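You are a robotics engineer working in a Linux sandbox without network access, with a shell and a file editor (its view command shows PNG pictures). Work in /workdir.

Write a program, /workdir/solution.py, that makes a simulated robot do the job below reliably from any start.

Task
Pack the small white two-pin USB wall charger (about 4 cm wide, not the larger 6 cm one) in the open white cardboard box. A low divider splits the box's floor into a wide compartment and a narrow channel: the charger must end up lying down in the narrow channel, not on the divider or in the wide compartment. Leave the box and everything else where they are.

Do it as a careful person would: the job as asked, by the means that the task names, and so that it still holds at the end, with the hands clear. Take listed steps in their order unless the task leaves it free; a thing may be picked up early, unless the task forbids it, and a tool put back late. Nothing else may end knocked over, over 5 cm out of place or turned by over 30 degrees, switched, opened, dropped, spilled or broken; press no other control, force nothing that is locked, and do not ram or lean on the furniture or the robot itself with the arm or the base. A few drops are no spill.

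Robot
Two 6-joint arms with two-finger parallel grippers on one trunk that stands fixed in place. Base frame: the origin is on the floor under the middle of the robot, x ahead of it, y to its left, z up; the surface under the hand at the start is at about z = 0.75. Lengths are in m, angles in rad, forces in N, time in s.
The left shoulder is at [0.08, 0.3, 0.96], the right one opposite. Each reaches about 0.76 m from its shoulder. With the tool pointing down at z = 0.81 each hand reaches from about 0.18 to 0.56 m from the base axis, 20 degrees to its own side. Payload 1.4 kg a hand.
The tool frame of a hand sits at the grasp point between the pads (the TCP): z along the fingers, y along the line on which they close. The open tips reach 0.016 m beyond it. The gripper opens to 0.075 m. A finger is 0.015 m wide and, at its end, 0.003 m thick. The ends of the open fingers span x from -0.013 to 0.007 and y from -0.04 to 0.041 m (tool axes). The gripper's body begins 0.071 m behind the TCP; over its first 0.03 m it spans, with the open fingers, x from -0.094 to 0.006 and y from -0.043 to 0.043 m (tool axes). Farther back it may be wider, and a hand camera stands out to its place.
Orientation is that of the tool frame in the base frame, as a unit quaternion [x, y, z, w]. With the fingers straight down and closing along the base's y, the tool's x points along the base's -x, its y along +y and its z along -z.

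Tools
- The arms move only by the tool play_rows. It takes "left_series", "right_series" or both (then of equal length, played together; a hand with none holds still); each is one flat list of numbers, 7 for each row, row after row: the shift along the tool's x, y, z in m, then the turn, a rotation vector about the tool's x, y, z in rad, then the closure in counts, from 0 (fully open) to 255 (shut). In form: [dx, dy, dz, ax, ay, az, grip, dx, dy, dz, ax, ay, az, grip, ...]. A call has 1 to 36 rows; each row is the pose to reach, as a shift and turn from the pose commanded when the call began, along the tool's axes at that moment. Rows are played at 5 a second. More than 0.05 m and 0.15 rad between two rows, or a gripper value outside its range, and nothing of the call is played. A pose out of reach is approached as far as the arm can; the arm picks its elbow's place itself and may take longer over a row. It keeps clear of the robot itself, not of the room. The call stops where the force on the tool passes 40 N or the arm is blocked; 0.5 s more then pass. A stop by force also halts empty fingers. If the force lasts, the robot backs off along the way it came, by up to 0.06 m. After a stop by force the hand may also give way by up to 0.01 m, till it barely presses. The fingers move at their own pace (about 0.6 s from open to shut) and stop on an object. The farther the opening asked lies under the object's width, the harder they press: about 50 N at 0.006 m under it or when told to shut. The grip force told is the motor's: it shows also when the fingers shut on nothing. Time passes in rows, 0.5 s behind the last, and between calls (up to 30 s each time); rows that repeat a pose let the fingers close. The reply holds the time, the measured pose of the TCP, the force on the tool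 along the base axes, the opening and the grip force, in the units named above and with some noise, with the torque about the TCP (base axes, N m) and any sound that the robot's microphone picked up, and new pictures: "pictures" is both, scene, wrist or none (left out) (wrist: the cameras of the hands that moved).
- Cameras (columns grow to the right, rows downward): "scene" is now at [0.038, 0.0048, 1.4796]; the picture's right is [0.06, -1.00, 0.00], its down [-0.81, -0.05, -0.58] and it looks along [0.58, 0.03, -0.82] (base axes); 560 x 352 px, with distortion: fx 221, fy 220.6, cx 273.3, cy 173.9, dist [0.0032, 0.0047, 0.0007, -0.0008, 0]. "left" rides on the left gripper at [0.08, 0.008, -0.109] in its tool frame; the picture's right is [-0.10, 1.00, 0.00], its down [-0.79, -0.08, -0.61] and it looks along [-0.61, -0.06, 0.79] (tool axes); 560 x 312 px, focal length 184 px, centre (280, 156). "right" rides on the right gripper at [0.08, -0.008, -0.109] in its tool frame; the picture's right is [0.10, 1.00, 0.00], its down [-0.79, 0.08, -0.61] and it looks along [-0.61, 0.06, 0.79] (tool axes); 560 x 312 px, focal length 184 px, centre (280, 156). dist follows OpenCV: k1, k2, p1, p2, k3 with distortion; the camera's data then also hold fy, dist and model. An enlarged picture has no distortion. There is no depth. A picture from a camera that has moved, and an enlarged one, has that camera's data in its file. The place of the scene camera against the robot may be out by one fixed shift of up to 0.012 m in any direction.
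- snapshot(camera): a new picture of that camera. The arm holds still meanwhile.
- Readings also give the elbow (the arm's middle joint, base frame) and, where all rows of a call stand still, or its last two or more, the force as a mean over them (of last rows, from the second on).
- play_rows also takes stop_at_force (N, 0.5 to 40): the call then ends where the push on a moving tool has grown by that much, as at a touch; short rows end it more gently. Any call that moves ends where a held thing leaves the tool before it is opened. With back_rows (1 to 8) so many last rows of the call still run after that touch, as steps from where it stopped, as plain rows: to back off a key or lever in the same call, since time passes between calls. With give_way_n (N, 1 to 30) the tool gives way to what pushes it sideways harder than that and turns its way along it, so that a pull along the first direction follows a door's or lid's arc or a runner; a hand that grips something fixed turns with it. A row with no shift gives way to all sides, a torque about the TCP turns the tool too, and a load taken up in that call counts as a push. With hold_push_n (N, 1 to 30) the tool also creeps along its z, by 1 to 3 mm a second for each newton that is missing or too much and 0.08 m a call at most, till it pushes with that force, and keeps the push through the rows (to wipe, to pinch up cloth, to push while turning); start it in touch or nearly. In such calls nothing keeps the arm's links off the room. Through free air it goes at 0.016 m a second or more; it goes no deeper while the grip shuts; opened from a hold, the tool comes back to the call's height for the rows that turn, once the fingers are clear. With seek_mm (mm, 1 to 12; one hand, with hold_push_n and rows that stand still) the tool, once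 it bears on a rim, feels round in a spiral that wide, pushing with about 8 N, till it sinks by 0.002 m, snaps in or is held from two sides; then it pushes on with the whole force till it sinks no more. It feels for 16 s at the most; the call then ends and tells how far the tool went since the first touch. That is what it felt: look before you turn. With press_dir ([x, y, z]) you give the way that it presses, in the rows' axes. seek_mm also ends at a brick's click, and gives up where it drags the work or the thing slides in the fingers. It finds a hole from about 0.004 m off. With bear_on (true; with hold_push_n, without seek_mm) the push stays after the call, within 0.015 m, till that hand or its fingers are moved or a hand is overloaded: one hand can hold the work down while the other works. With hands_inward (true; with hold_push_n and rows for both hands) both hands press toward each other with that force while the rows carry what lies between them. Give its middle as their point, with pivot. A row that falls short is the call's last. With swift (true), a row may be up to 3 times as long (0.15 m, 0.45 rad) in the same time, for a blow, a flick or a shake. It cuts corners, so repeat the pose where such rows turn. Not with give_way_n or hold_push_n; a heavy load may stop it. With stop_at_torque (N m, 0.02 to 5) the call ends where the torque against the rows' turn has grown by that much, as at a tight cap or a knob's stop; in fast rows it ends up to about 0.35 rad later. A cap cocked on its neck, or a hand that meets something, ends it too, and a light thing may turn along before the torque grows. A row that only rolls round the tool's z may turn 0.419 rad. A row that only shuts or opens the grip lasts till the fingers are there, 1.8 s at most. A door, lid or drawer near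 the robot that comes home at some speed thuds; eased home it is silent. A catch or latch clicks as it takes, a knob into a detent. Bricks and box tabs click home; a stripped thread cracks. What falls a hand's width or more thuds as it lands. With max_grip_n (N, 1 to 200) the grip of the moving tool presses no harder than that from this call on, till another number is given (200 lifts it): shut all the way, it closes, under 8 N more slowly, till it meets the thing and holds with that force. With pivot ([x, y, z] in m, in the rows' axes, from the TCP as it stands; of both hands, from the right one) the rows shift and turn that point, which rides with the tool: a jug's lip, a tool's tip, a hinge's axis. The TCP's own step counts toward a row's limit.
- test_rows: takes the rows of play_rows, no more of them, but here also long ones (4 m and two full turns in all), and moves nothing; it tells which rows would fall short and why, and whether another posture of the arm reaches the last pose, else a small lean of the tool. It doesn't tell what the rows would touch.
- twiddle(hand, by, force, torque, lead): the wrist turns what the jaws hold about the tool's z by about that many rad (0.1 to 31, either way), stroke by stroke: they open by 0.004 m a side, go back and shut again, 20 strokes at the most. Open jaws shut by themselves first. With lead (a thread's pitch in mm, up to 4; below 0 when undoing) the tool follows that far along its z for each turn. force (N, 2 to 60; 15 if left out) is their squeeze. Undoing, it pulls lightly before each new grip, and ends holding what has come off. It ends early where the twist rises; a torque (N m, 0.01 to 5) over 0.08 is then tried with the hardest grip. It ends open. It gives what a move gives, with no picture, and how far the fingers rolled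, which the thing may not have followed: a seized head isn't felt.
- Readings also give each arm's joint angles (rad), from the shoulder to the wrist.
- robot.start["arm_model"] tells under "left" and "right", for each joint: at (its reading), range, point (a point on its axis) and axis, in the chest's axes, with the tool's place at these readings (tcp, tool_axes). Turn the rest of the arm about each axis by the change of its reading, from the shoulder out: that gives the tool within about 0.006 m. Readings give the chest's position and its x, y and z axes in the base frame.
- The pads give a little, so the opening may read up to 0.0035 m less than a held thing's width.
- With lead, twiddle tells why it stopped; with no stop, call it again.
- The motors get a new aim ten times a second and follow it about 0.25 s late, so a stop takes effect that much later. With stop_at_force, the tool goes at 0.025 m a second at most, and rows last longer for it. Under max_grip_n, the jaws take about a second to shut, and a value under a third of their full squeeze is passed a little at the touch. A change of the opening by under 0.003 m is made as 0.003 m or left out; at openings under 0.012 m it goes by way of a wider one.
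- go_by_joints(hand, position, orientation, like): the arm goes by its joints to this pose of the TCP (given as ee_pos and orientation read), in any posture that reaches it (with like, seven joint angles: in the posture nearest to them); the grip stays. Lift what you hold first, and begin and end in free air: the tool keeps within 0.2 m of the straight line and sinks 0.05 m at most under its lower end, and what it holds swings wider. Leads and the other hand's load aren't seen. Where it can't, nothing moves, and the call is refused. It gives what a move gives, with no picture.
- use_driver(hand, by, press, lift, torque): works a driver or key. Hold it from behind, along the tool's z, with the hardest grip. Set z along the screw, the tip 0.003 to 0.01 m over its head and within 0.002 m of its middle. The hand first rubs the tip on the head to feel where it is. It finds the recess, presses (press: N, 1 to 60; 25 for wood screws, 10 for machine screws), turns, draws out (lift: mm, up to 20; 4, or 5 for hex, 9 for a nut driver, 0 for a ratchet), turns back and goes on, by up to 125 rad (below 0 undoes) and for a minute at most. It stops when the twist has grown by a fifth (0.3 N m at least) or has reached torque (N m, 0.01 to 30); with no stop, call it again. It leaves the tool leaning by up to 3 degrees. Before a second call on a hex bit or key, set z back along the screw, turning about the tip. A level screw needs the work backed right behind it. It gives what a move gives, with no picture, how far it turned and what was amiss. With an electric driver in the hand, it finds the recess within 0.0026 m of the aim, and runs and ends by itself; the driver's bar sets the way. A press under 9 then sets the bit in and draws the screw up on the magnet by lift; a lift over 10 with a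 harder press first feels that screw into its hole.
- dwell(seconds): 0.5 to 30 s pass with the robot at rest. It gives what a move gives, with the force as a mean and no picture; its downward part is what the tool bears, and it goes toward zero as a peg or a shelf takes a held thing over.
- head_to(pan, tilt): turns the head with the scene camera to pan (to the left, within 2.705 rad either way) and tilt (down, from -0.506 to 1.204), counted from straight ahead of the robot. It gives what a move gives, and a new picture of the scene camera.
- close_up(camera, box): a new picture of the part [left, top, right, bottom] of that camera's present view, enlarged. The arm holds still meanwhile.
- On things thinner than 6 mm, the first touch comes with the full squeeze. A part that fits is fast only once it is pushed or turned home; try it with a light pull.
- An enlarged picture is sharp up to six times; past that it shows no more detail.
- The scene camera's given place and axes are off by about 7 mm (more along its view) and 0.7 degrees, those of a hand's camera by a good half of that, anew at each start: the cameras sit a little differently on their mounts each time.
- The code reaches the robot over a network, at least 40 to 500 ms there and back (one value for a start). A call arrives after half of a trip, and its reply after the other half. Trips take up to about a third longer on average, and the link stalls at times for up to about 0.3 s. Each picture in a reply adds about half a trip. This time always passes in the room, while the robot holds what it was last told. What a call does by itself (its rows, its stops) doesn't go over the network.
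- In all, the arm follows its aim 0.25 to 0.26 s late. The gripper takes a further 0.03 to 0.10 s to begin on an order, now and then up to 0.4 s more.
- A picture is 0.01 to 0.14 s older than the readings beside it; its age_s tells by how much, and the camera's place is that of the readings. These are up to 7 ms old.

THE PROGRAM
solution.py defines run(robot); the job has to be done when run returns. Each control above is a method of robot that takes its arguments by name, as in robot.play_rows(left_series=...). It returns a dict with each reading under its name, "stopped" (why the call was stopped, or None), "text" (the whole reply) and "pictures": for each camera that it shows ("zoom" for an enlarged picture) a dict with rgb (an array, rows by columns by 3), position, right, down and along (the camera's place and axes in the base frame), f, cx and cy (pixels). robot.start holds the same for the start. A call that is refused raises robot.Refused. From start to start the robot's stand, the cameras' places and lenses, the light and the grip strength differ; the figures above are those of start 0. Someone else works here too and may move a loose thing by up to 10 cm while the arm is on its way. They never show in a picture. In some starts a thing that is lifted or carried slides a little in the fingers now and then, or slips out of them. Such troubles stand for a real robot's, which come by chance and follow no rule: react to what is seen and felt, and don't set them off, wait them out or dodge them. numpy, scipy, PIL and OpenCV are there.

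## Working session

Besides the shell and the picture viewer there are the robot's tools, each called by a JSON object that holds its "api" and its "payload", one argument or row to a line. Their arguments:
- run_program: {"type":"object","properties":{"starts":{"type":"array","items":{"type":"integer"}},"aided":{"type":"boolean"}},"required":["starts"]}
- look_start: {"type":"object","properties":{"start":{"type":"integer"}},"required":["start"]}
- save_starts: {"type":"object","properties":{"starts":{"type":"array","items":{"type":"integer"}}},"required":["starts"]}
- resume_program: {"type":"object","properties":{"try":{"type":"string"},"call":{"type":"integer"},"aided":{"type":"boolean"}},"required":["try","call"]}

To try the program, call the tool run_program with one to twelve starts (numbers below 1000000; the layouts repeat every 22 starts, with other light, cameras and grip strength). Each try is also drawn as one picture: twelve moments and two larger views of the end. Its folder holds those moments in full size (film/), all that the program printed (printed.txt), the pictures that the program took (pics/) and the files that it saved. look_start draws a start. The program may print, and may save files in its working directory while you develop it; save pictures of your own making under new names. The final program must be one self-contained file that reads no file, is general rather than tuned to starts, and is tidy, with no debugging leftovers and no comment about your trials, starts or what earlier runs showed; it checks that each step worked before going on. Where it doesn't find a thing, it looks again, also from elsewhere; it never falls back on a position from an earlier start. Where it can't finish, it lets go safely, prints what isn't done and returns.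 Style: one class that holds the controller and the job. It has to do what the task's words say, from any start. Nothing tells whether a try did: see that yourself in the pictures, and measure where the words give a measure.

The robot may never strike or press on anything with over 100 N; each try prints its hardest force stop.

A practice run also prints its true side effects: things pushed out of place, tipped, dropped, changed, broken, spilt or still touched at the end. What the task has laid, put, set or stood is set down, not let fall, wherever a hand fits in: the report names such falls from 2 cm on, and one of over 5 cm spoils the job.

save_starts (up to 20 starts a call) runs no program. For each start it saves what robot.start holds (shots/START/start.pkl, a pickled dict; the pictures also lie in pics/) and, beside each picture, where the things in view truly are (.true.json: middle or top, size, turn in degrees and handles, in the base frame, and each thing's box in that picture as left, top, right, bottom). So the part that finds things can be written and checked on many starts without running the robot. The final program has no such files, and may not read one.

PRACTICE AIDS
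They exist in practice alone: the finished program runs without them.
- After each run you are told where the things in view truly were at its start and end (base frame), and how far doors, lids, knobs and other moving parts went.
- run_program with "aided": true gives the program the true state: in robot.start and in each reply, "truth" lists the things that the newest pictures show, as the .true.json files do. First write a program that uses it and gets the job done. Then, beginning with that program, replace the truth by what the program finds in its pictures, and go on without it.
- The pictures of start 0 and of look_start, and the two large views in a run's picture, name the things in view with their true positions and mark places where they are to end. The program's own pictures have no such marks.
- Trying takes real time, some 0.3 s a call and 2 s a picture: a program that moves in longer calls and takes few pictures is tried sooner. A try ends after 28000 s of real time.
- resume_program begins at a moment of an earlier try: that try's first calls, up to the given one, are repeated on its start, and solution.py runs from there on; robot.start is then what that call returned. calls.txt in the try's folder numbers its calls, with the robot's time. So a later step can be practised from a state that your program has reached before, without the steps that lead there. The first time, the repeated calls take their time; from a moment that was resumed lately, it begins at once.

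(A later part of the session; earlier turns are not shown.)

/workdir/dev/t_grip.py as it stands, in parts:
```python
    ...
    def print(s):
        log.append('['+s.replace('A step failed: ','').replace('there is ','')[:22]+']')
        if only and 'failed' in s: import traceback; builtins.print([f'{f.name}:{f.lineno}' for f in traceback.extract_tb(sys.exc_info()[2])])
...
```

{"api": "run_program", "payload": {
  "starts": [25,29,31,32,41,42,43,44],
  "aided": true
}}

```text
start 25: the program ran to its end; ended at 244 s after 137 calls; force stops 0; side effects: small charger was dropped, not set down; small USB charger was let fall 15 cm into its place; picture: runs/018_start25/film.png
truly, at the start (base frame, m): small USB charger middle [0.331, -0.05, 0.761], turned -90.0 degrees; narrow box compartment top [0.567, -0.051, 0.753], turned -93.0 degrees; white box middle [0.562, -0.15, 0.825], turned -93.0 degrees; thick USB cable middle [0.67, 0.066, 0.759]; camera base middle [0.734, -0.044, 0.76], turned -128.0 degrees; battery charger cord middle [0.771, 0.102, 0.761]
truly, at the end (base frame, m): small USB charger middle [0.561, -0.05, 0.765], turned 88.0 degrees; narrow box compartment top [0.567, -0.051, 0.753], turned -93.0 degrees; white box middle [0.562, -0.151, 0.825], turned -93.0 degrees; thick USB cable middle [0.67, 0.066, 0.759]; battery charger cord middle [0.771, 0.102, 0.761]; battery charger plug middle [0.739, 0.049, 0.755], turned 100.0 degrees
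A step failed: hook drop
A step failed: the charger sits badly in the fingers
The charger lies in the narrow channel.

start 29: the program ran to its end; ended at 310 s after 184 calls; force stops 0; side effects: small charger was dropped, not set down; small USB charger was let fall 13 cm into its place; picture: runs/018_start29/film.png
truly, at the start (base frame, m): small USB charger middle [0.331, 0.05, 0.761], turned -90.0 degrees; narrow box compartment top [0.567, 0.049, 0.753], turned -93.0 degrees; white box middle [0.562, -0.05, 0.825], turned -93.0 degrees; thick USB cable middle [0.67, 0.166, 0.759]; battery charger cord middle [0.771, 0.202, 0.761]; cotton bud sachet middle [0.783, -0.181, 0.762], turned -34.0 degrees; battery charger middle [0.793, 0.119, 0.765], turned 178.0 degrees
truly, at the end (base frame, m): small USB charger middle [0.564, 0.049, 0.765], turned -91.0 degrees; narrow box compartment top [0.567, 0.049, 0.753], turned -93.0 degrees; thick USB cable middle [0.67, 0.166, 0.759]; white box middle [0.562, -0.051, 0.825], turned -93.0 degrees; battery charger plug middle [0.739, 0.149, 0.755], turned 100.0 degrees; battery charger cord middle [0.771, 0.202, 0.761]; battery charger middle [0.793, 0.119, 0.765], turned 178.0 degrees
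A step failed: hook drop
A step failed: the fingers did not line up with the charger
A step failed: something is in the hand's way
The charger lies in the narrow channel.

start 31: the program ran to its end; ended at 182 s after 117 calls; force stops 0; side effects: small charger was dropped, not set down; small USB charger was let fall 15 cm into its place; picture: runs/018_start31/film.png
truly, at the start (base frame, m): small USB charger middle [0.331, -0.05, 0.761], turned -90.0 degrees; narrow box compartment top [0.567, -0.051, 0.753], turned -93.0 degrees; white box middle [0.562, -0.15, 0.825], turned -93.0 degrees; thick USB cable middle [0.67, 0.066, 0.759]; battery charger cord middle [0.771, 0.102, 0.761]
truly, at the end (base frame, m): small USB charger middle [0.564, -0.051, 0.765], turned 88.0 degrees; narrow box compartment top [0.567, -0.051, 0.753], turned -93.0 degrees; white box middle [0.563, -0.151, 0.825], turned -93.0 degrees; thick USB cable middle [0.67, 0.066, 0.759]; battery charger cord middle [0.771, 0.102, 0.761]; battery charger plug middle [0.739, 0.049, 0.755], turned 100.0 degrees
A step failed: hook drop
The charger lies in the narrow channel.

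start 32: the program ran to its end; ended at 117 s after 74 calls; force stops 0; side effects: none; picture: runs/018_start32/film.png
truly, at the start (base frame, m): small USB charger middle [0.331, 0.05, 0.761], turned -90.0 degrees; narrow box compartment top [0.567, 0.049, 0.753], turned -93.0 degrees; white box middle [0.562, -0.05, 0.825], turned -93.0 degrees; thick USB cable middle [0.67, 0.166, 0.759]; battery charger cord middle [0.771, 0.202, 0.761]; cotton bud sachet middle [0.783, -0.181, 0.762], turned -34.0 degrees; battery charger middle [0.793, 0.119, 0.765], turned 178.0 degrees
truly, at the end (base frame, m): small USB charger middle [0.565, 0.048, 0.765], turned -91.0 degrees; narrow box compartment top [0.567, 0.048, 0.753], turned -93.0 degrees; thick USB cable middle [0.67, 0.166, 0.759]; white box middle [0.562, -0.051, 0.825], turned -93.0 degrees; battery charger plug middle [0.739, 0.149, 0.755], turned 100.0 degrees; battery charger cord middle [0.771, 0.202, 0.761]; battery charger middle [0.793, 0.119, 0.765], turned 178.0 degrees
A step failed: hook drop
The charger lies in the narrow channel.

start 41: the program ran to its end; ended at 361 s after 201 calls; force stops 0; side effects: none; picture: runs/018_start41/film.png
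truly, at the start (base frame, m): small USB charger middle [0.331, 0.0, 0.761], turned -90.0 degrees; narrow box compartment top [0.567, -0.001, 0.753], turned -93.0 degrees; white box middle [0.562, -0.1, 0.825], turned -93.0 degrees; thick USB cable middle [0.67, 0.116, 0.759]; cotton bud sachet middle [0.783, -0.231, 0.762], turned -34.0 degrees; battery charger cord middle [0.771, 0.152, 0.761]
truly, at the end (base frame, m): small USB charger middle [0.325, 0.016, 0.761], turned -91.0 degrees; narrow box compartment top [0.575, 0.02, 0.753], turned -94.0 degrees; white box middle [0.568, -0.08, 0.825], turned -94.0 degrees; thick USB cable middle [0.671, 0.117, 0.759]; battery charger cord middle [0.771, 0.152, 0.761]
A step failed: hook drop
A step failed: a pose is out of reach
A step failed: something is in the hand's way
A step failed: something is in the hand's way
A step failed: something is in the hand's way
A step failed: something is in the hand's way
A step failed: something is in the hand's way
A step failed: something is in the hand's way
A step failed: something is in the hand's way
Not done: the charger was not seen lying in the narrow channel.

start 42: the program ran to its end; ended at 312 s after 160 calls; force stops 0; side effects: packing box was pushed out of place; dental sachet was pushed out of place; packing box was dropped, not set down; small charger was dropped, not set down; small USB charger was let fall 9 cm into its place; picture: runs/018_start42/film.png
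truly, at the start (base frame, m): small USB charger middle [0.331, 0.0, 0.761], turned -90.0 degrees; narrow box compartment top [0.567, -0.001, 0.753], turned -93.0 degrees; white box middle [0.562, -0.1, 0.825], turned -93.0 degrees; thick USB cable middle [0.67, 0.116, 0.759]; battery charger cord middle [0.771, 0.152, 0.761]
truly, at the end (base frame, m): small USB charger middle [0.659, -0.08, 0.784], turned 64.0 degrees; narrow box compartment top [0.66, -0.083, 0.772], turned -117.0 degrees; white box middle [0.606, -0.169, 0.841], turned -117.0 degrees; thick USB cable middle [0.67, 0.116, 0.759]; battery charger plug middle [0.739, 0.099, 0.755], turned 100.0 degrees; battery charger cord middle [0.771, 0.152, 0.761]
A step failed: hook drop
A step failed: the arm stopped (short of its goal)
A step failed: the box was not found
A step failed: the box was not found
A step failed: the box was not found
A step failed: the box was not found
A step failed: the box was not found
A step failed: something is in the hand's way
A step failed: something is in the hand's way
The charger lies in the narrow channel.

start 43: the program ran to its end; ended at 255 s after 118 calls; force stops 0; side effects: none; picture: runs/018_start43/film.png
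truly, at the start (base frame, m): small USB charger middle [0.331, 0.0, 0.761], turned -90.0 degrees; narrow box compartment top [0.567, -0.001, 0.753], turned -93.0 degrees; white box middle [0.562, -0.1, 0.825], turned -93.0 degrees; thick USB cable middle [0.67, 0.116, 0.759]; cotton bud sachet middle [0.783, -0.231, 0.762], turned -34.0 degrees; battery charger plug middle [0.739, 0.099, 0.755], turned 100.0 degrees; battery charger cord middle [0.771, 0.152, 0.761]
truly, at the end (base frame, m): small USB charger middle [0.563, -0.001, 0.765], turned -92.0 degrees; narrow box compartment top [0.567, -0.001, 0.753], turned -93.0 degrees; white box middle [0.562, -0.1, 0.825], turned -93.0 degrees; thick USB cable middle [0.67, 0.116, 0.759]; battery charger plug middle [0.739, 0.099, 0.755], turned 100.0 degrees; battery charger cord middle [0.771, 0.152, 0.761]
A step failed: hook drop
A step failed: the charger was not found
The charger lies in the narrow channel.

start 44: the program ran to its end; ended at 93 s after 69 calls; force stops 0; side effects: none; picture: runs/018_start44/film.png
truly, at the start (base frame, m): small USB charger middle [0.331, -0.05, 0.761], turned -90.0 degrees; narrow box compartment top [0.567, -0.051, 0.753], turned -93.0 degrees; white box middle [0.562, -0.15, 0.825], turned -93.0 degrees; thick USB cable middle [0.67, 0.066, 0.759]; battery charger cord middle [0.771, 0.102, 0.761]
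truly, at the end (base frame, m): small USB charger middle [0.563, -0.048, 0.765], turned -93.0 degrees; narrow box compartment top [0.567, -0.051, 0.753], turned -93.0 degrees; white box middle [0.562, -0.15, 0.825], turned -93.0 degrees; thick USB cable middle [0.67, 0.066, 0.759]; battery charger cord middle [0.771, 0.102, 0.761]; battery charger plug middle [0.739, 0.049, 0.755], turned 100.0 degrees
A step failed: hook drop
The charger lies in the narrow channel.
```

```bash
cd /workdir && sed -n '/DROP/,$p' runs/018_start41/dbg.txt | cut -c1-190 | awk '!/fit/ || $2!=last {print} {last=$2}' | head -135
```

```text
DROP -0.5741710960377842
t32.6 rows 2 [524.6 -54.  955.7] F [0.4, 0.4, -0.6] w 0.0571 0.0  ['heard: thud']
t34.0 rows 2 [524.8 -54.2 955.7] F [-1.5, -0.3, -0.3] w 0.0 39.2  
> stand_clear
> travel
t39.4 rows 20 [ 336.2 -299.   882.3] F [0.3, -0.2, 2.0] w 0.0 39.1  
    miss [ 0.3 -0.   0.1][ 0.2  0.1 -0.8]
t40.9 rows 2 [ 335.6 -299.   881.6] F [-1.8, 0.1, 1.7] w 0.0749 0.0  
> find_box
  fit 9 box 0.89 [-0.1  0.3 -0.2][17.9  1.9 -0.5] 
> find_charger
> travel
t62.9 rows 19 [579.3 -71.  956.7] F [-9.4, -4.1, -3.9] w 0.0749 0.0  
    miss [0.1 0.4 0. ][-2.3 -0.5 -1. ]
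  fit 13 box 0.95 [-0.9  1.3 -0.2][-19.6  -5.5  -1.4] 
< find_charger cpu 24.0
> choose_grip
> pick
t79.0 rows 2 [579.2 -70.7 956.8] F [-5.4, -3.6, -1.9] w 0.0581 0.1  
> travel
t81.7 rows 9 [551.  -58.  959.4] F [-5.2, -0.3, 1.0] w 0.0581 0.0  
    miss [ 0.3 -0.4 -0.3][ 1.2 -0.7  4. ]
  fit 15 box 0.95 [ 0.7 -0.3 -0.3][2.7 3.  3. ] 
t84.6 rows 7 [546.9 -43.3 847.3] F [-12.2, -1.9, 0.7] w 0.0581 0.0  
    miss [ 0.4 -0.1 -0.1][0.1 0.3 0.2]
  fit 16 box 0.84 [-0.   0.1  0.5][-0.6  1.6  1.6] 
  fit 17 cha 0.94 [ 0.3 -0.9  0.3][-0.7  0.3 -1.9] inbox [-25.7  71.6  36.1] [   0.1    0.9 -156.8] TRUE [-24.9  71.2  37. ] yaw 24 tilt 90 z[0.776, 0.799]
t87.8 rows 3 [543.4 -36.  819.5] F [-4.8, -0.5, -0.7] w 0.0581 0.2  
    miss [-0.1  0.   0. ][0.3 0.3 0.5]
    settled [-0.1  0.   0. ][0.3 0.3 0.5]
  fit 18 cha 0.85 [-1.  -1.   0.2][-0.3  0.4  1.5] inbox [-26.   71.9  37.6] [   1.3    0.6 -156.5] TRUE [-24.9  71.2  37. ] yaw 24 tilt 90 z[0.776, 0.799]
t90.0 rows 2 [544.2 -35.4 804.3] F [-3.2, -1.3, 2.4] w 0.0581 0.0  
    miss [ 0.2 -0.4  0.1][1.4 0.5 3.8]
t90.9 rows 1 [544.4 -35.5 805. ] F [-5.5, -0.7, 0.3] w 0.0581 0.0  
t91.8 rows 1 [544.6 -35.  805. ] F [-7.6, -1.8, 0.5] w 0.0581 0.0  
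t92.7 rows 1 [544.8 -35.7 805.1] F [-7.1, -1.2, 0.2] w 0.0581 0.1  
t93.6 rows 1 [544.  -34.8 804.9] F [3.7, 0.2, 1.4] w 0.0581 0.1  
t94.4 rows 1 [543.  -35.7 802. ] F [2.8, 0.1, 1.1] w 0.0581 0.0  
    settled [ 0.1 -0.  -0.1][0.2 0.2 1.5]
  fit 19 cha 0.72 [ 1.8 -2.8  0.1][-2.2  1.   2. ] inbox [-28.3  72.8  39.7] [  -0.6    3.2 -156.4] TRUE [-28.4  71.5  42.1] yaw 28 tilt 77 z[0.772, 0.808]
t96.6 rows 3 [542.8 -36.9 806.4] F [7.1, 2.0, -0.5] w 0.0578 0.0  
    miss [ 0.6 -0.7 -0.2][4.6 1.3 3.3]
t97.6 rows 1 [540.5 -35.6 804.6] F [10.1, 1.3, -0.1] w 0.0578 0.0  
t98.4 rows 1 [540.4 -37.8 803.9] F [-3.1, 0.5, 0.1] w 0.0578 0.1  
t99.3 rows 1 [539.6 -36.7 804. ] F [3.8, 1.5, -0.3] w 0.0578 0.1  
    settled [ 0.4 -0.3  0.2][1.4 1.5 0.9]
  fit 20 cha 0.73 [ 1.2 -2.1  0.5][-0.7  4.   1.6] inbox [-29.4  74.7  42.9] [  -0.3   15.7 -153. ] TRUE [-25.6  75.5  44.4] yaw 39 tilt 69 z[0.769, 0.813]
!! move RuntimeError('a pose is out of reach')
!! settle RuntimeError('a pose is out of reach')
!! pick RuntimeError('a pose is out of reach')
> stand_clear
> travel
t107.8 rows 30 [ 334.9 -300.1  892. ] F [1.3, -0.9, 1.3] w 0.0581 0.1  
t108.7 rows 1 [ 335.5 -299.1  884.3] F [1.4, -0.6, 1.4] w 0.0581 0.0  
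    miss [ 0.1  0.4 -0. ][-0.5  0.  -1.6]
t110.0 rows 2 [ 335.4 -299.2  884.2] F [-0.8, -0.7, 0.8] w 0.0749 0.0  
> find_box
  fit 21 box 0.84 [0.1 0.  0.6][8.4 0.7 0.3] 
> find_charger
> travel
t131.9 rows 19 [574.  -69.9 959.7] F [-9.3, -5.3, -3.0] w 0.0749 0.1  
    miss [-0.2  0.5  0. ][-1.8  0.4 -0.8]
  fit 25 box 0.95 [-0.8  0.2 -0. ][-15.3  -5.8  -4. ] 
< find_charger cpu 21.2
> choose_grip
> pick
t144.3 rows 2 [574.6 -69.4 960.1] F [0.5, -0.2, 0.6] w 0.0541 0.1  
> travel
t147.2 rows 9 [547.9 -49.8 954.7] F [-9.4, -1.2, -2.7] w 0.0541 0.0  
    miss [-0.3  0.  -0. ][ 0.2 -0.2 -1.3]
  fit 27 box 0.95 [ 0.9 -1.1 -0.8][-0.1  3.5 -0.9] 
t150.0 rows 7 [542.  -36.4 842.4] F [-10.4, -2.7, 0.3] w 0.0541 0.0  
    miss [-0.1 -0.3 -0.1][ 1.1 -0.8  0.2]
  fit 28 box 0.86 [-0.1  0.9  0.7][0.2 1.7 3.4] 
  fit 29 cha 0.93 [0.3 0.5 1.8][-0.1 -1.2 -0.6] inbox [-22.5  76.4  37.2] [  -0.5   -0.2 -139.3] TRUE [-22.3  78.1  37. ] yaw 40 tilt 90 z[0.776, 0.799]
t152.8 rows 3 [540.9 -29.4 816.4] F [5.3, 1.0, 0.4] w 0.0541 0.1  
    miss [-0.3  0.1 -0.1][ 0.4 -0.3 -0.1]
    settled [-0.3  0.1 -0.1][ 0.4 -0.3 -0.1]
  fit 30 cha 0.95 [-0.  -0.1 -0.2][0.1 0.6 1.4] inbox [-22.4  77.   38.6] [   0.1    0.1 -139.5] TRUE [-22.3  78.1  37. ] yaw 40 tilt 90 z[0.776, 0.799]
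t154.8 rows 2 [541.1 -29.4 801.7] F [0.7, -0.2, 3.6] w 0.0538 0.1  
    miss [-0.1 -0.1 -0.1][ 0.6 -0.8  3.8]
t155.7 rows 1 [541.2 -29.  802.2] F [3.9, 1.0, 1.9] w 0.0538 0.0  
t156.6 rows 1 [541.  -28.9 801.8] F [1.1, -1.3, 3.0] w 0.0538 0.1  
t157.4 rows 1 [541.  -29.  801.8] F [0.7, -1.0, 2.1] w 0.0538 0.2  
t158.3 rows 1 [541.  -29.  801.9] F [5.1, 0.5, 2.1] w 0.0538 0.1  
t159.2 rows 1 [541.  -29.  801.9] F [5.7, 0.2, 2.5] w 0.0538 0.0  
    settled [ 0.4 -0.3 -0.3][ 0.5 -0.4  4. ]
  fit 31 cha 0.97 [0.3 0.1 0.3][-0.1  0.3 -1. ] inbox [-22.5  77.2  37.6] [  -0.3    0.1 -139.2] TRUE [-22.3  78.1  37. ] yaw 40 tilt 90 z[0.776, 0.799]
t161.0 rows 1 [540.9 -28.9 801.8] F [5.1, 0.6, 2.6] w 0.0538 0.1  
t161.8 rows 1 [540.9 -28.9 801.7] F [4.4, 0.3, 2.6] w 0.0538 0.0  
t162.7 rows 1 [540.8 -28.9 801.7] F [6.2, 1.1, 3.3] w 0.0538 0.1  
t163.6 rows 1 [540.9 -28.8 801.8] F [5.6, -0.3, 3.1] w 0.0538 0.2  
t164.4 rows 1 [540.9 -28.9 801.7] F [6.0, 0.6, 2.8] w 0.0538 0.0  
    settled [ 0.6 -0.8 -0.9][ 0.4 -0.6  4.8]
  fit 32 cha 0.95 [ 0.2  0.2 -0. ][ 0.2  0.2 -0.1] inbox [-22.3  77.4  37.5] [  -0.3   -0.  -139.3] TRUE [-22.3  78.1  37. ] yaw 40 tilt 90 z[0.776, 0.799]
t166.3 rows 1 [540.8 -28.9 801.6] F [5.7, -0.6, 2.5] w 0.0538 0.1  
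t167.1 rows 1 [540.8 -28.9 801.6] F [5.6, 0.3, 2.3] w 0.0538 0.1  
t168.0 rows 1 [540.8 -28.9 801.6] F [6.3, 0.1, 2.7] w 0.0538 0.0  
t168.8 rows 1 [540.8 -28.9 801.6] F [5.6, 0.3, 3.1] w 0.0538 0.1  
t169.7 rows 1 [540.8 -28.9 801.6] F [5.4, 0.4, 3.0] w 0.0538 0.0  
    settled [ 0.6 -0.8 -0.8][ 0.2 -0.8  4.8]
  fit 33 cha 0.94 [0.3 0.2 0. ][-0.1  0.2 -0.2] inbox [-22.4  77.7  37.3] [  -0.4    0.  -139.2] TRUE [-22.3  78.1  37. ] yaw 40 tilt 90 z[0.776, 0.799]
t171.6 rows 1 [540.8 -28.9 801.5] F [5.9, -0.9, 3.6] w 0.0538 0.0  
t172.7 rows 1 [540.8 -28.8 801.6] F [5.7, 0.1, 3.6] w 0.0538 0.0  
t173.5 rows 1 [541.  -28.7 801.5] F [-2.1, -1.2, 2.7] w 0.0538 0.0  
t174.4 rows 1 [540.9 -28.8 801.7] F [7.0, 0.5, 2.3] w 0.0538 0.0  
t175.3 rows 1 [540.7 -28.7 801.4] F [5.7, -1.1, 3.9] w 0.0538 0.0  
    settled [ 0.9 -1.3 -1.2][ 0.2 -0.9  4.8]
  fit 34 cha 0.95 [0.4 0.4 0.6][-0.1  0.7 -0.2] inbox [-22.5  78.3  37.1] [  -0.6   -0.  -138.6] TRUE [-22.3  78.1  37. ] yaw 40 tilt 90 z[0.776, 0.799]
t178.0 rows 2 [544.5 -24.9 807.7] F [3.8, 0.2, 2.5] w 0.0383 49.0  
t179.1 rows 2 [539.6 -26.9 812.2] F [-0.3, -0.5, -3.5] w 0.0383 48.4  
    miss [-0.4  1.6 -0. ][ -4.9  -2.  -10.5]
  fit 35 cha 0.91 [-9.3 -7.6 -1.8][5.9 4.2 2.6] inbox [-22.2  80.5  44.4] [ -10.6   -1.6 -124.1] TRUE [-22.   81.8  42.8] yaw 54 tilt 91 z[0.778, 0.808]
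< pick cpu 6.4
> lay_on_table
> travel
t185.7 rows 20 [329.2  -5.3 807.5] F [-0.5, 1.2, 2.3] w 0.038 48.0  
    miss [-0.4  0.3 -0. ][-2.  -2.  -5.5]
t187.0 rows 3 [328.8  -4.4 778.3] F [-1.0, 0.1, 4.1] w 0.038 48.1  
    miss [-0.5  0.4  0.3][-2.4 -1.1 -4.7]
t187.9 rows 1 [329.6  -4.7 781.3] F [-2.4, -5.1, 1.0] w 0.038 48.7  
t188.7 rows 1 [330.8  -3.5 782.1] F [-1.2, -0.6, 0.4] w 0.038 47.5  
    settled [-1.7  0.6 -0.6][-0.4 -0.2 -0.9]
t190.0 rows 2 [331.9  -2.7 782.3] F [-2.5, -1.5, 0.6] w 0.0541 0.1  
t191.2 rows 4 [320.8  -4.8 792.8] F [2.5, 1.5, -2.2] w 0.0541 0.0  ["right hand out of reach, approached as far as the arm can: row 3 (row 3: the arm would meet the robot's body; short by 0.
    miss [ 0.  -0.2  0.2][ 13.4   4.3 -20.5]
> stand_clear
> travel
t194.4 rows 11 [ 348.2 -295.7  864.5] F [-6.5, 2.0, -0.5] w 0.0541 0.0  
    miss [-0.2  0.3  0.1][ 12.2   3.4 -20. ]
t195.7 rows 2 [ 349.  -296.   864.7] F [-2.2, 1.1, -0.3] w 0.0749 0.0  
> find_box
  fit 36 box 0.84 [0.1 0.1 0.2][16.1  1.1  1.3] 
> find_charger
> choose_grip
```

View /workdir/runs/018_start42/film.png

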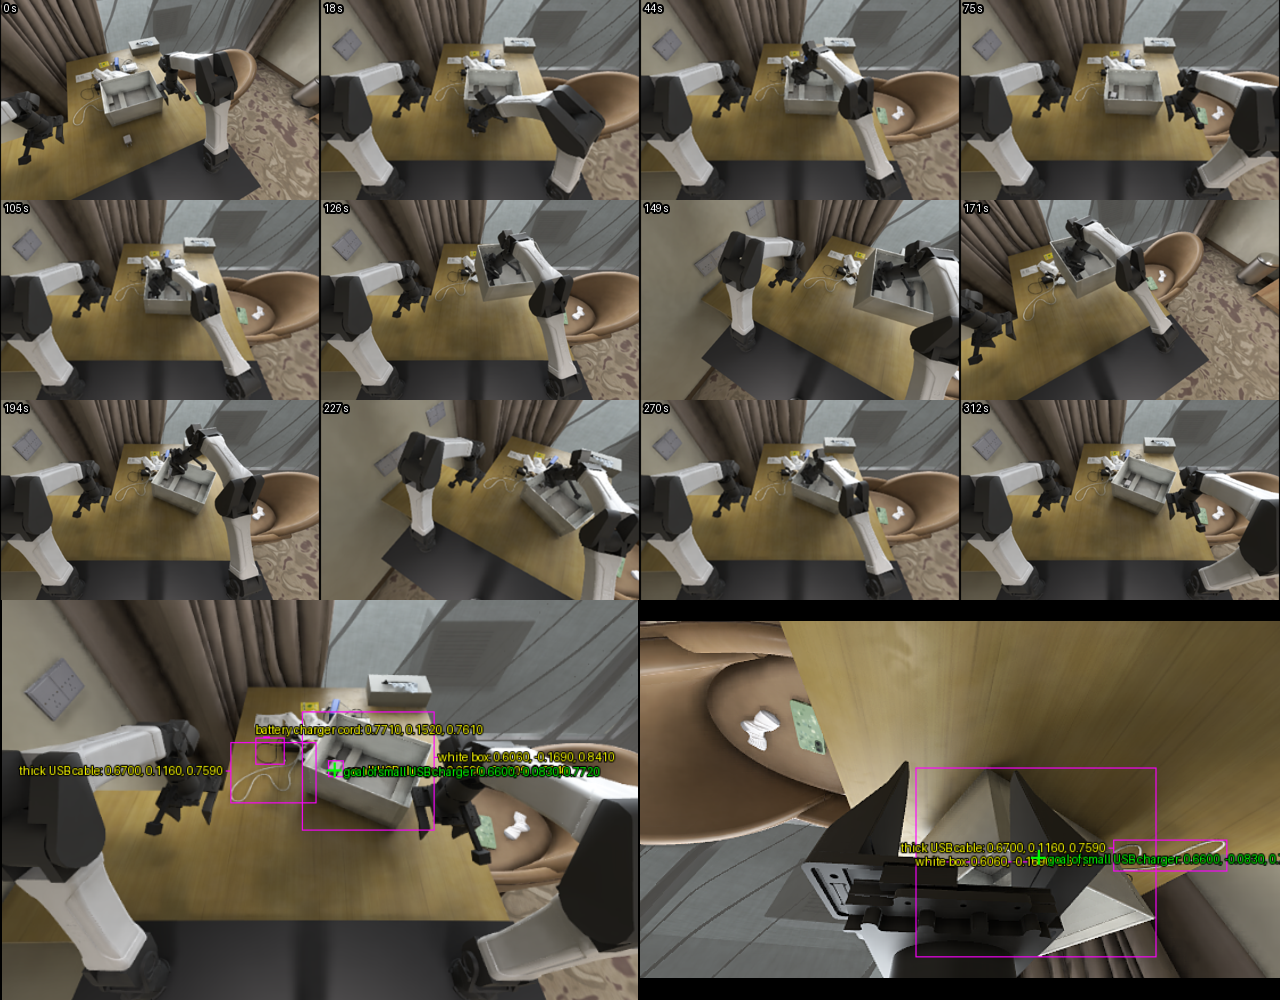

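```bash
cd /workdir && sed -n '/DROP/,$p' runs/018_start42/dbg.txt | cut -c1-190 | awk '!/fit/ || $2!=last {print} {last=$2}' | sed -n 14,90p; python3 -c "
import re
t=open('runs/018_start41/dbg.txt').read(); i=t.index('out of reach, appr'); print(t[i-100:i+500])"
```

```text
    miss [ 0.2 -0.  -0. ][-0.1  0.9  0.4]
  fit 15 box 0.96 [0.  0.9 0. ][-3.   3.9 -6.1] 
< find_charger cpu 24.3
> choose_grip
> pick
t93.6 rows 2 [562.8 -66.1 968.7] F [-4.8, -3.4, -1.5] w 0.0583 0.0  
> travel
t96.8 rows 9 [571.4 -37.6 959.9] F [13.1, 4.4, 2.4] w 0.0583 0.0  
    miss [-0.2  0.3 -0.1][ 0.1 -0.7 -2.1]
  fit 17 box 0.93 [ 0.4 -1.4 -0. ][ 6.4 -3.3  9.2] 
t100.5 rows 8 [581.6  -6.8 849.8] F [5.7, 2.0, 1.6] w 0.0583 0.1  
    miss [ 0.1 -0.6  0.1][3.1 0.4 3.1]
  fit 18 box 0.85 [-1.   0.6  0.2][-4.2  1.1 -0.9] 
  fit 19 cha 0.90 [-1.4  0.2  0.5][ 0.4  0.6 -3. ] inbox [ 11.4 113.3  15.3] [  1.4   0.2 167.9] TRUE [ -9.4 118.1  15. ] yaw 168 tilt 90 z[0.754, 0.777]
t105.0 rows 4 [578.1  11.1 810.6] F [6.3, 1.7, 0.6] w 0.0583 0.0  
    miss [ 0.1 -0.3 -0.1][0.3 0.2 3.1]
t106.1 rows 1 [578.7  10.2 811.2] F [-2.5, -1.4, 0.8] w 0.0583 0.1  
t107.2 rows 1 [577.3  10.8 805.2] F [-2.4, -1.7, 0.0] w 0.0583 0.2  
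t108.4 rows 1 [578.5  10.5 809.8] F [-7.8, -2.5, -1.7] w 0.0583 0.1  
t109.5 rows 1 [578.5  11.6 808.2] F [6.8, 1.4, -0.4] w 0.0583 0.1  
    settled [ 0.1 -0.4 -0.1][0.7 0.7 0.7]
  fit 20 cha 0.94 [ 0.  -0.3 -0.1][1.6 1.6 1.1] inbox [ 12.9 115.   16.4] [ -0.1   0.3 167.8] TRUE [ -9.4 118.1  15. ] yaw 168 tilt 90 z[0.754, 0.777]
t112.2 rows 2 [579.7  12.2 789.6] F [-10.2, -3.6, 1.2] w 0.0583 0.1  
    miss [ 0.1 -0.1 -0.1][ 0.3 -0.4  1. ]
    settled [ 0.1 -0.1 -0.1][ 0.3 -0.4  1. ]
  fit 21 cha 0.93 [ 0.2 -0.2  0.1][ 0.5  0.3 -0.5] inbox [ 13.4 115.3  15.9] [ -0.2   0.1 167.9] TRUE [ -9.4 118.1  15. ] yaw 168 tilt 90 z[0.754, 0.777]
t115.5 rows 2 [580.2  12.4 790.1] F [-9.0, -2.5, 0.5] w 0.0422 54.8  
t116.8 rows 2 [576.2   9.7 794.7] F [15.3, 4.5, -3.3] w 0.0422 54.5  
    miss [-0.7  1.2 -0. ][ -4.   -2.7 -10.4]
  fit 22 cha 0.86 [ 0.2 -5.5  0.6][ 0.8 -0.6  0.9] inbox [ 10.5 111.5  21.3] [ -0.9  -3.7 168.3] TRUE [ -8.3 118.2  18.5] yaw 167 tilt 93 z[0.756, 0.783]
< pick cpu 4.4
> pack
> travel
t120.9 rows 7 [569.3 -11.2 950.7] F [15.6, 5.2, -0.9] w 0.0422 54.6  
    miss [-0.6  2.8  0. ][ -3.8  -1.1 -18.5]
> travel
t122.9 rows 3 [561.6 -20.5 942.8] F [13.3, 4.3, -2.1] w 0.0422 54.8  
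!! move RuntimeError('the arm stopped (short of its goal)')
!! travel RuntimeError('the arm stopped (short of its goal)')
!! pack RuntimeError('the arm stopped (short of its goal)')
> travel
t124.9 rows 3 [558.2 -72.1 977.7] F [1.7, 1.3, -5.1] w 0.0422 53.9  
    miss [ 0.4 -0.6 -0.1][-2.3 -1.6  8.5]
> find_box
  fit 23 box 0.24 [-0.1 -0.   0.6][  2.5 -12.4   2.2] 
  fit 24 box 0.22 [-0.1  0.3  2.4][ 6.6  9.4 -1.2] 
  fit 25 box 0.24 [ 0.1 -0.1  0.5][10.5 -3.8  7.5] 
!! find_box RuntimeError('the box was not found')
> travel
t142.3 rows 2 [556.3 -86.6 980.1] F [-0.3, 1.2, -5.2] w 0.042 53.6  
    miss [0.1 0.4 0.2][-3.1  0.7  2.4]
> find_box
  fit 26 box 0.16 [-0.1  0.1  0.5][  3.4 -20.1   1.9] 
  fit 27 box 0.25 [ 0.   0.2 -0.1][ 7.4 -3.8  6.4] 
  fit 28 box 0.26 [ 0.  -0.1 -0.5][  8.7 -15.2   8.8] 
!! find_box RuntimeError('the box was not found')
> travel
t158.9 rows 1 [560.  -91.7 985.5] F [0.9, 0.0, -3.4] w 0.0418 52.4  
    miss [ 0.3 -0.9  0.3][1.2 0.5 5.4]
> find_box
  fit 29 box 0.19 [0.  0.1 0.5][  6.2 -21.    5.4] 
  fit 30 box 0.23 [-0.  -0.2  0.7][ 6.6 -6.3  9.8] 
  fit 31 box 0.27 [-0.  -0.1  0.2][  7.4 -11.8   5.4] 
!! find_box RuntimeError('the box was not found')
> travel
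t175.5 rows 1 [560.3 -94.  980.6] F [-5.8, -1.2, -7.0] w 0.0416 50.4  
    miss [-0.1  0.1 -0.2][ 0.3 -0.1 -4.7]
> find_box
  fit 32 box 0.28 [0.  0.1 0. ][ 1.  -8.4 -1. ] 
  fit 33 box 0.23 [-0.   0.1  0.7][-2.7 -6.9  1.6] 
  fit 34 box 0.21 [0.  0.1 0.3][  1.  -10.3  -2. ] 
!! find_box RuntimeError('the box was not found')
> travel
t191.8 rows 1 [ 565.3  -93.7 1004.7] F [-1.3, 0.5, -0.4] w 0.0416 50.8  
    miss [ 0.6 -3.6  0.2][ 5.1  1.1 20. ]
> find_box
  fit 35 box 0.27 [-0.1  0.1  0.3][ 0.4 -7.3 -1. ] 
0.6] w 0.0541 0.1  
t191.2 rows 4 [320.8  -4.8 792.8] F [2.5, 1.5, -2.2] w 0.0541 0.0  ["right hand out of reach, approached as far as the arm can: row 3 (row 3: the arm would meet the robot's body; short by 0.013 m and 0.0 rad)"]
    miss [ 0.  -0.2  0.2][ 13.4   4.3 -20.5]
> stand_clear
> travel
t194.4 rows 11 [ 348.2 -295.7  864.5] F [-6.5, 2.0, -0.5] w 0.0541 0.0  
    miss [-0.2  0.3  0.1][ 12.2   3.4 -20. ]
t195.7 rows 2 [ 349.  -296.   864.7] F [-2.2, 1.1, -0.3] w 0.0749 0.0  
> find_box
  fit 36 box 0.84 [0.1 0.1 0.2][16.1  1.1  1.3] 
  fit 36 box 0.62 [0.2 0.1 0.3][15.9  1.5  1.1] 
> 
```

```bash
cd /workdir && grep -c '> drag' runs/018*/dbg.txt; grep -l 'out of reach, appr' runs/01[1478]*/dbg.txt; for r in 29 32; do sed -n '/DROP/,$p' runs/018_start$r/dbg.txt | grep -E 'TRUE|> drag|> pick|!! pick|> lay|> pack' | sed 's/.*TRUE/TRUE/' | uniq | head -30; done
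```

```text
runs/018_start25/dbg.txt:0
runs/018_start29/dbg.txt:0
runs/018_start31/dbg.txt:0
runs/018_start32/dbg.txt:0
runs/018_start41/dbg.txt:0
runs/018_start42/dbg.txt:0
runs/018_start43/dbg.txt:0
runs/018_start44/dbg.txt:0
runs/018_start41/dbg.txt
> pick
TRUE [30.8 51.  37. ] yaw -1 tilt 90 z[0.776, 0.799]
!! pick RuntimeError('the fingers did not line up with the charger')
> pick
TRUE [30.8 51.  37. ] yaw -1 tilt 90 z[0.776, 0.799]
TRUE [29.8 51.5 37. ] yaw 2 tilt 90 z[0.776, 0.799]
TRUE [27.8 52.2 38.3] yaw 1 tilt 88 z[0.775, 0.8]
TRUE [26.7 53.6 38.2] yaw 4 tilt 89 z[0.776, 0.8]
TRUE [23.8 52.3 41.8] yaw 3 tilt 91 z[0.78, 0.804]
> pack
TRUE [ 4.9 88.  91.2] yaw 1 tilt 89 z[0.829, 0.853]
TRUE [  4.  105.   47.8] yaw 1 tilt 91 z[0.786, 0.81]
TRUE [  6.  105.1  49. ] yaw 1 tilt 90 z[0.787, 0.81]
TRUE [  6.1 104.1  47. ] yaw 1 tilt 90 z[0.785, 0.808]
TRUE [  6.3 100.1  50. ] yaw 1 tilt 90 z[0.788, 0.811]
TRUE [  9.2 102.1  54.2] yaw 0 tilt 89 z[0.792, 0.816]
TRUE [  3.7  89.3 191.3] yaw -3 tilt 82 z[0.924, 0.956]
> pack
TRUE [ 8.  86.  91.3] yaw 0 tilt 88 z[0.828, 0.853]
TRUE [  5.1 102.9  49.3] yaw 0 tilt 88 z[0.786, 0.812]
TRUE [  3.  105.1  52.8] yaw 2 tilt 85 z[0.788, 0.817]
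TRUE [  7.9 106.1  50.8] yaw 0 tilt 85 z[0.786, 0.815]
TRUE [  9.  102.3  48.5] yaw 1 tilt 81 z[0.778, 0.816]
TRUE [  4.9 104.2  51.5] yaw 2 tilt 81 z[0.783, 0.816]
TRUE [  6.3 100.3  15. ] yaw 2 tilt 90 z[0.754, 0.777]
> pick
TRUE [-320.8   49.4   11. ] yaw 52 tilt 90 z[0.75, 0.773]
TRUE [-320.8   49.4   24.8] yaw 52 tilt 91 z[0.763, 0.787]
> pack
TRUE [ 9.7 86.1 90.1] yaw 0 tilt 77 z[0.82, 0.857]
TRUE [  5.8 105.   52. ] yaw 0 tilt 78 z[0.782, 0.817]
TRUE [  6.8 104.2  50.1] yaw 1 tilt 77 z[0.78, 0.816]
TRUE [ 7.3 99.4 15. ] yaw 2 tilt 90 z[0.754, 0.777]
```

```bash
cd /workdir && sed -n '/DROP/,$p' runs/018_start29/dbg.txt | cut -c1-190 | awk '!/fit/ || $2!=last {print} {last=$2}' | sed -n '/> pack/,$p' | head -100
```

```text
> pack
> travel
t201.8 rows 6 [578.3 -26.3 950.4] F [-6.4, -1.7, -2.7] w 0.0429 57.6  
    miss [-0.4  0.8 -0.1][-2.4  0.7 -8.6]
> travel
t203.7 rows 2 [566.8  -6.4 951.5] F [2.5, 0.1, -1.6] w 0.0429 57.1  
    miss [-0.4  0.7  0.2][-2.1  1.5 -7.5]
  fit 36 box 0.97 [-0.1  0.1  0.1][ 0.7 -1.3 -0.9] 
t207.2 rows 7 [572.5  26.3 854.2] F [-1.1, -2.1, 1.3] w 0.0429 57.4  
    miss [-0.  -0.2 -0. ][-0.5  0.2  0. ]
  fit 37 box 0.92 [-0.6  0.1  0.1][-0.5  0.1  1.9] 
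  fit 38 cha 0.71 [-0.6 -0.2 -0.3][ 0.2  0.5 -0.2] inbox [ 6.3 87.4 89.9] [ -0.    2.  179.7] TRUE [ 4.9 88.  91.2] yaw 1 tilt 89 z[0.829, 0.853]
t211.3 rows 4 [572.1  42.8 809.9] F [-4.3, -2.8, 0.5] w 0.0429 56.1  
    miss [0.  0.3 0.2][-1.7  1.3 -1. ]
t212.5 rows 1 [574.3  41.4 813.1] F [7.2, 2.5, -0.6] w 0.0429 56.5  
t213.6 rows 1 [572.9  42.9 811.5] F [4.7, 1.1, 1.0] w 0.0429 56.9  
    settled [0.  0.1 0.2][-0.9  1.4  0.6]
  fit 39 box 0.89 [0.1 0.4 0.7][ 2.8 -1.1  0.9] 
  fit 40 cha 0.83 [ 0.5 -0.2  0.4][-0.1 -0.5  0.2] inbox [  3.5 104.6  46.2] [ -0.4   0.4 179.9] TRUE [  4.  105.   47.8] yaw 1 tilt 91 z[0.786, 0.81]
t217.2 rows 1 [576.7  40.8 812.5] F [2.3, 0.8, 0.7] w 0.0429 56.0  
    settled [ 0.4 -0.8 -0.6][ 0.8 -0.2  0.7]
  fit 41 box 0.87 [-0.1  0.1 -0.1][ 1.9 -2.4  0.4] 
  fit 42 cha 0.82 [-0.1 -0.1 -0.2][ 0.  -0.2  0. ] inbox [  5.4 104.7  47.1] [ -0.5   1.  179.3] TRUE [  6.  105.1  49. ] yaw 1 tilt 90 z[0.787, 0.81]
t220.7 rows 1 [576.2  40.  811.5] F [1.5, 1.1, -0.2] w 0.0426 56.5  
t221.9 rows 1 [578.2  40.4 812.4] F [9.7, 4.8, -0.4] w 0.0426 55.8  
t223.0 rows 1 [576.8  39.1 810.8] F [8.2, 3.6, -0.3] w 0.0426 55.4  
    settled [ 0.5 -1.1 -0.7][-1.2  0.2 -1.2]
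  fit 43 box 0.90 [-0.3 -0.2 -0.2][-1.1 -1.6  1. ] 
  fit 44 cha 0.82 [ 0.  -0.2 -0.1][-0.   0.3 -0.1] inbox [  6.3 104.8  44.7] [ -0.9   1.  179.4] TRUE [  6.1 104.1  47. ] yaw 1 tilt 90 z[0.785, 0.808]
t226.6 rows 1 [575.2  37.6 810.8] F [-4.9, -1.9, -0.3] w 0.0426 55.2  
t227.8 rows 1 [575.5  38.  812.2] F [-4.0, -2.5, -0.7] w 0.0426 55.6  
t228.9 rows 1 [576.7  37.2 813.8] F [2.7, 0.3, -0.4] w 0.0426 55.6  
    settled [ 0.6 -0.7 -0.2][-0.5  0.   1.1]
  fit 45 box 0.88 [0.2 0.2 0.3][ 0.6  2.  -0.4] 
  fit 46 cha 0.76 [-1.1  2.8  2.1][-0.5 -0.9 -5.5] inbox [  5.5 100.   42.3] [   0.7   -2.  -178.4] TRUE [  6.3 100.1  50. ] yaw 1 tilt 90 z[0.788, 0.811]
t232.5 rows 1 [576.7  40.2 819.6] F [-10.8, -5.9, -0.4] w 0.0426 55.2  
t233.6 rows 1 [577.7  39.4 818.2] F [-4.3, -1.6, 0.6] w 0.0426 55.1  
    settled [-0.9  1.5  1.1][ 0.8 -0.3  0.3]
  fit 47 box 0.85 [ 0.6 -0.1  0.3][ 0.1  2.1 -1.6] 
  fit 48 cha 0.71 [2.9 2.2 1.8][-2.1 -4.6  0. ] inbox [ 5.2 95.7 47.3] [  -1.4   -3.8 -177.3] TRUE [  9.2 102.1  54.2] yaw 0 tilt 89 z[0.792, 0.816]
t237.4 rows 1 [572.1  45.5 806.7] F [5.7, 1.1, -2.8] w 0.0426 54.4  
    miss [-0.6  1.3  0.2][ -5.7  -1.4 -10.7]
!! settle RuntimeError("something is in the hand's way")
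!! pack RuntimeError("something is in the hand's way")
> travel
t240.2 rows 6 [571.1  24.8 954.3] F [2.0, 1.5, 0.0] w 0.0426 54.5  
    miss [-0.3  0.6  0.2][-0.2 -0.7 -5.7]
> find_box
  fit 49 box 0.99 [-0.1 -0.  -0.1][-6.6 12.4  1.5] 
  fit 50 cha 0.87 [-2.3 -5.2 -4.2][2.3 5.6 5.4] inbox [ 10.9  73.7 188.8] [  2.7   8.5 176.5] TRUE [  3.7  89.3 191.3] yaw -3 tilt 82 z[0.924, 0.956]
> pack
> travel
t245.7 rows 2 [569.3   4.2 956.3] F [13.1, 5.1, 3.1] w 0.0423 54.1  
    miss [-0.2  0.3 -0.2][ 1.1 -0.8 -3.7]
> travel
t247.3 rows 1 [565.4   1.7 957.6] F [11.5, 4.8, 2.7] w 0.0423 54.1  
    miss [-0.1  0.5 -0.4][-0.1 -1.4 -2.4]
  fit 51 box 0.98 [ 0.4 -0.7 -1.1][  7.8 -12.5  -1.6] 
t250.7 rows 7 [575.2  24.6 854.4] F [-3.6, -2.7, -0.1] w 0.0423 53.6  
    miss [-0.1  0.2 -0. ][-0.5  0.5 -0.7]
  fit 52 box 0.92 [-0.5  0.2 -0. ][-3.4  2.5  0.9] 
  fit 53 cha 0.73 [ 0.7 -1.9 -0.9][ 0.   0.8 -0.4] inbox [ 8.7 85.9 89.7] [ -1.3   3.3 179. ] TRUE [ 8.  86.  91.3] yaw 0 tilt 88 z[0.828, 0.853]
t254.7 rows 4 [573.4  41.9 813.3] F [-7.3, -3.4, 0.3] w 0.0423 53.7  
    miss [-0.   0.1 -0.2][-0.3  0.1  0.8]
    settled [-0.   0.1 -0.2][-0.3  0.1  0.8]
  fit 54 box 0.87 [-0.3  0.4  1. ][ 3.2 -1.6  1.4] 
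  fit 55 cha 0.73 [ 0.3  3.9 -0.8][ 0.4 -1.6 -5.5] inbox [  4.8 102.3  42.1] [ -0.3   0.3 178. ] TRUE [  5.1 102.9  49.3] yaw 0 tilt 88 z[0.786, 0.812]
t258.0 rows 1 [570.5  40.2 810.2] F [1.7, 0.5, -2.1] w 0.0423 53.1  
    miss [-0.7  0.9 -0.2][-3.4 -2.1 -8.5]
t259.1 rows 1 [571.9  40.4 814.4] F [-3.5, -1.5, -0.7] w 0.0423 53.2  
t260.2 rows 1 [571.2  41.8 814.3] F [-4.5, -2.4, -0.7] w 0.0423 52.8  
t261.4 rows 1 [572.2  40.6 814.8] F [-2.8, -0.8, -0.5] w 0.0423 52.8  
t262.5 rows 1 [571.7  42.8 816.8] F [-3.3, -1.6, -0.8] w 0.0423 53.1  
    settled [-0.3  0.7  0.4][-2.2  0.5 -1.9]
  fit 56 box 0.85 [0.1 0.2 0.3][ 1.7 -0.7 -0.4] 
  fit 57 cha 0.82 [-0.4 -2.9  0.9][-0.7  1.   5.9] inbox [  1.9 104.6  51.7] [   0.8    6.4 -178.9] TRUE [  3.  105.1  52.8] yaw 2 tilt 85 z[0.788, 0.817]
t266.0 rows 1 [575.1  40.8 813.8] F [-0.4, -0.1, 0.4] w 0.0423 52.7  
t267.2 rows 1 [576.9  41.1 814.3] F [3.9, 1.4, 0.8] w 0.0423 52.8  
t268.4 rows 1 [576.6  41.5 814.3] F [0.0, -0.7, 0.5] w 0.0423 52.2  
    settled [ 1.  -1.9 -0.9][-0.   1.   1.6]
  fit 58 box 0.85 [-0.  0. -0.][ 0.5 -1.1 -0.4] 
  fit 59 cha 0.77 [ 7.8 -0.9 -0.8][-0.1 -1.3  2.1] inbox [  6.3 103.7  52.1] [ -9.    6.2 177.4] TRUE [  7.9 106.1  50.8] yaw 0 tilt 85 z[0.786, 0.815]
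t272.3 rows 2 [574.3  42.8 812. ] F [1.6, -0.2, -0.9] w 0.042 51.9  
    miss [-0.2  0.3  0.2][-1.8  0.3 -0.2]
t273.7 rows 1 [577.9  41.3 814.5] F [-1.0, -0.5, -0.7] w 0.042 52.4  
t274.9 rows 1 [575.6  42.9 812. ] F [-12.1, -7.1, -0.2] w 0.042 52.0  
    settled [-0.2  0.3  0.2][-0.5  0.4 -0.2]
  fit 60 box 0.83 [-0.5  0.2  0. ][-1.7  1.3  0.5] 
  fit 61 cha 0.83 [-7.4  0.3 -0.6][ 0.3  0.9 -2.3] inbox [  7.8 102.3  47.1] [   7.2    9.9 -179.2] TRUE [  9.  102.3  48.5] yaw 1 tilt 81 z[0.778, 0.816]
t278.9 rows 2 [571.4  39.2 805.5] F [7.6, 4.2, -3.2] w 0.042 52.2  
    miss [-0.5  0.5 -0.2][-2.8 -2.2 -7.9]
t280.1 rows 1 [572.6  40.7 811.1] F [-0.3, -0.1, -0.7] w 0.042 51.6  
t281.1 rows 1 [572.5  41.1 811. ] F [-2.5, -1.6, -0.3] w 0.042 51.4  
t282.4 rows 1 [572.7  40.7 811.3] F [-4.3, -2.3, -1.0] w 0.042 51.7  
t283.6 rows 1 [572.6  42.8 813.9] F [-9.3, -5.1, -0.8] w 0.042 51.5  
    settled [-0.3  0.6  0.2][-1.6  1.4  0.5]
  fit 62 box 0.86 [ 0.5 -0.1  0.2][ 1.   0.5 -1.1] 
  fit 63 cha 0.85 [-0.5 -0.1 -0. ][-0.  -0.1  0.1] inbox [  4.  103.8  49.9] [   1.3    9.5 -179.8] TRUE [  4.9 104.2  51.5] yaw 2 tilt 81 z[0.783, 0.816]
t287.6 rows 4 [574.8  40.3 785.4] F [5.8, 2.8, 0.2] w 0.042 51.6  
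    miss [-0.3  0.1 -0. ][-0.1 -0.9 -1.7]
```

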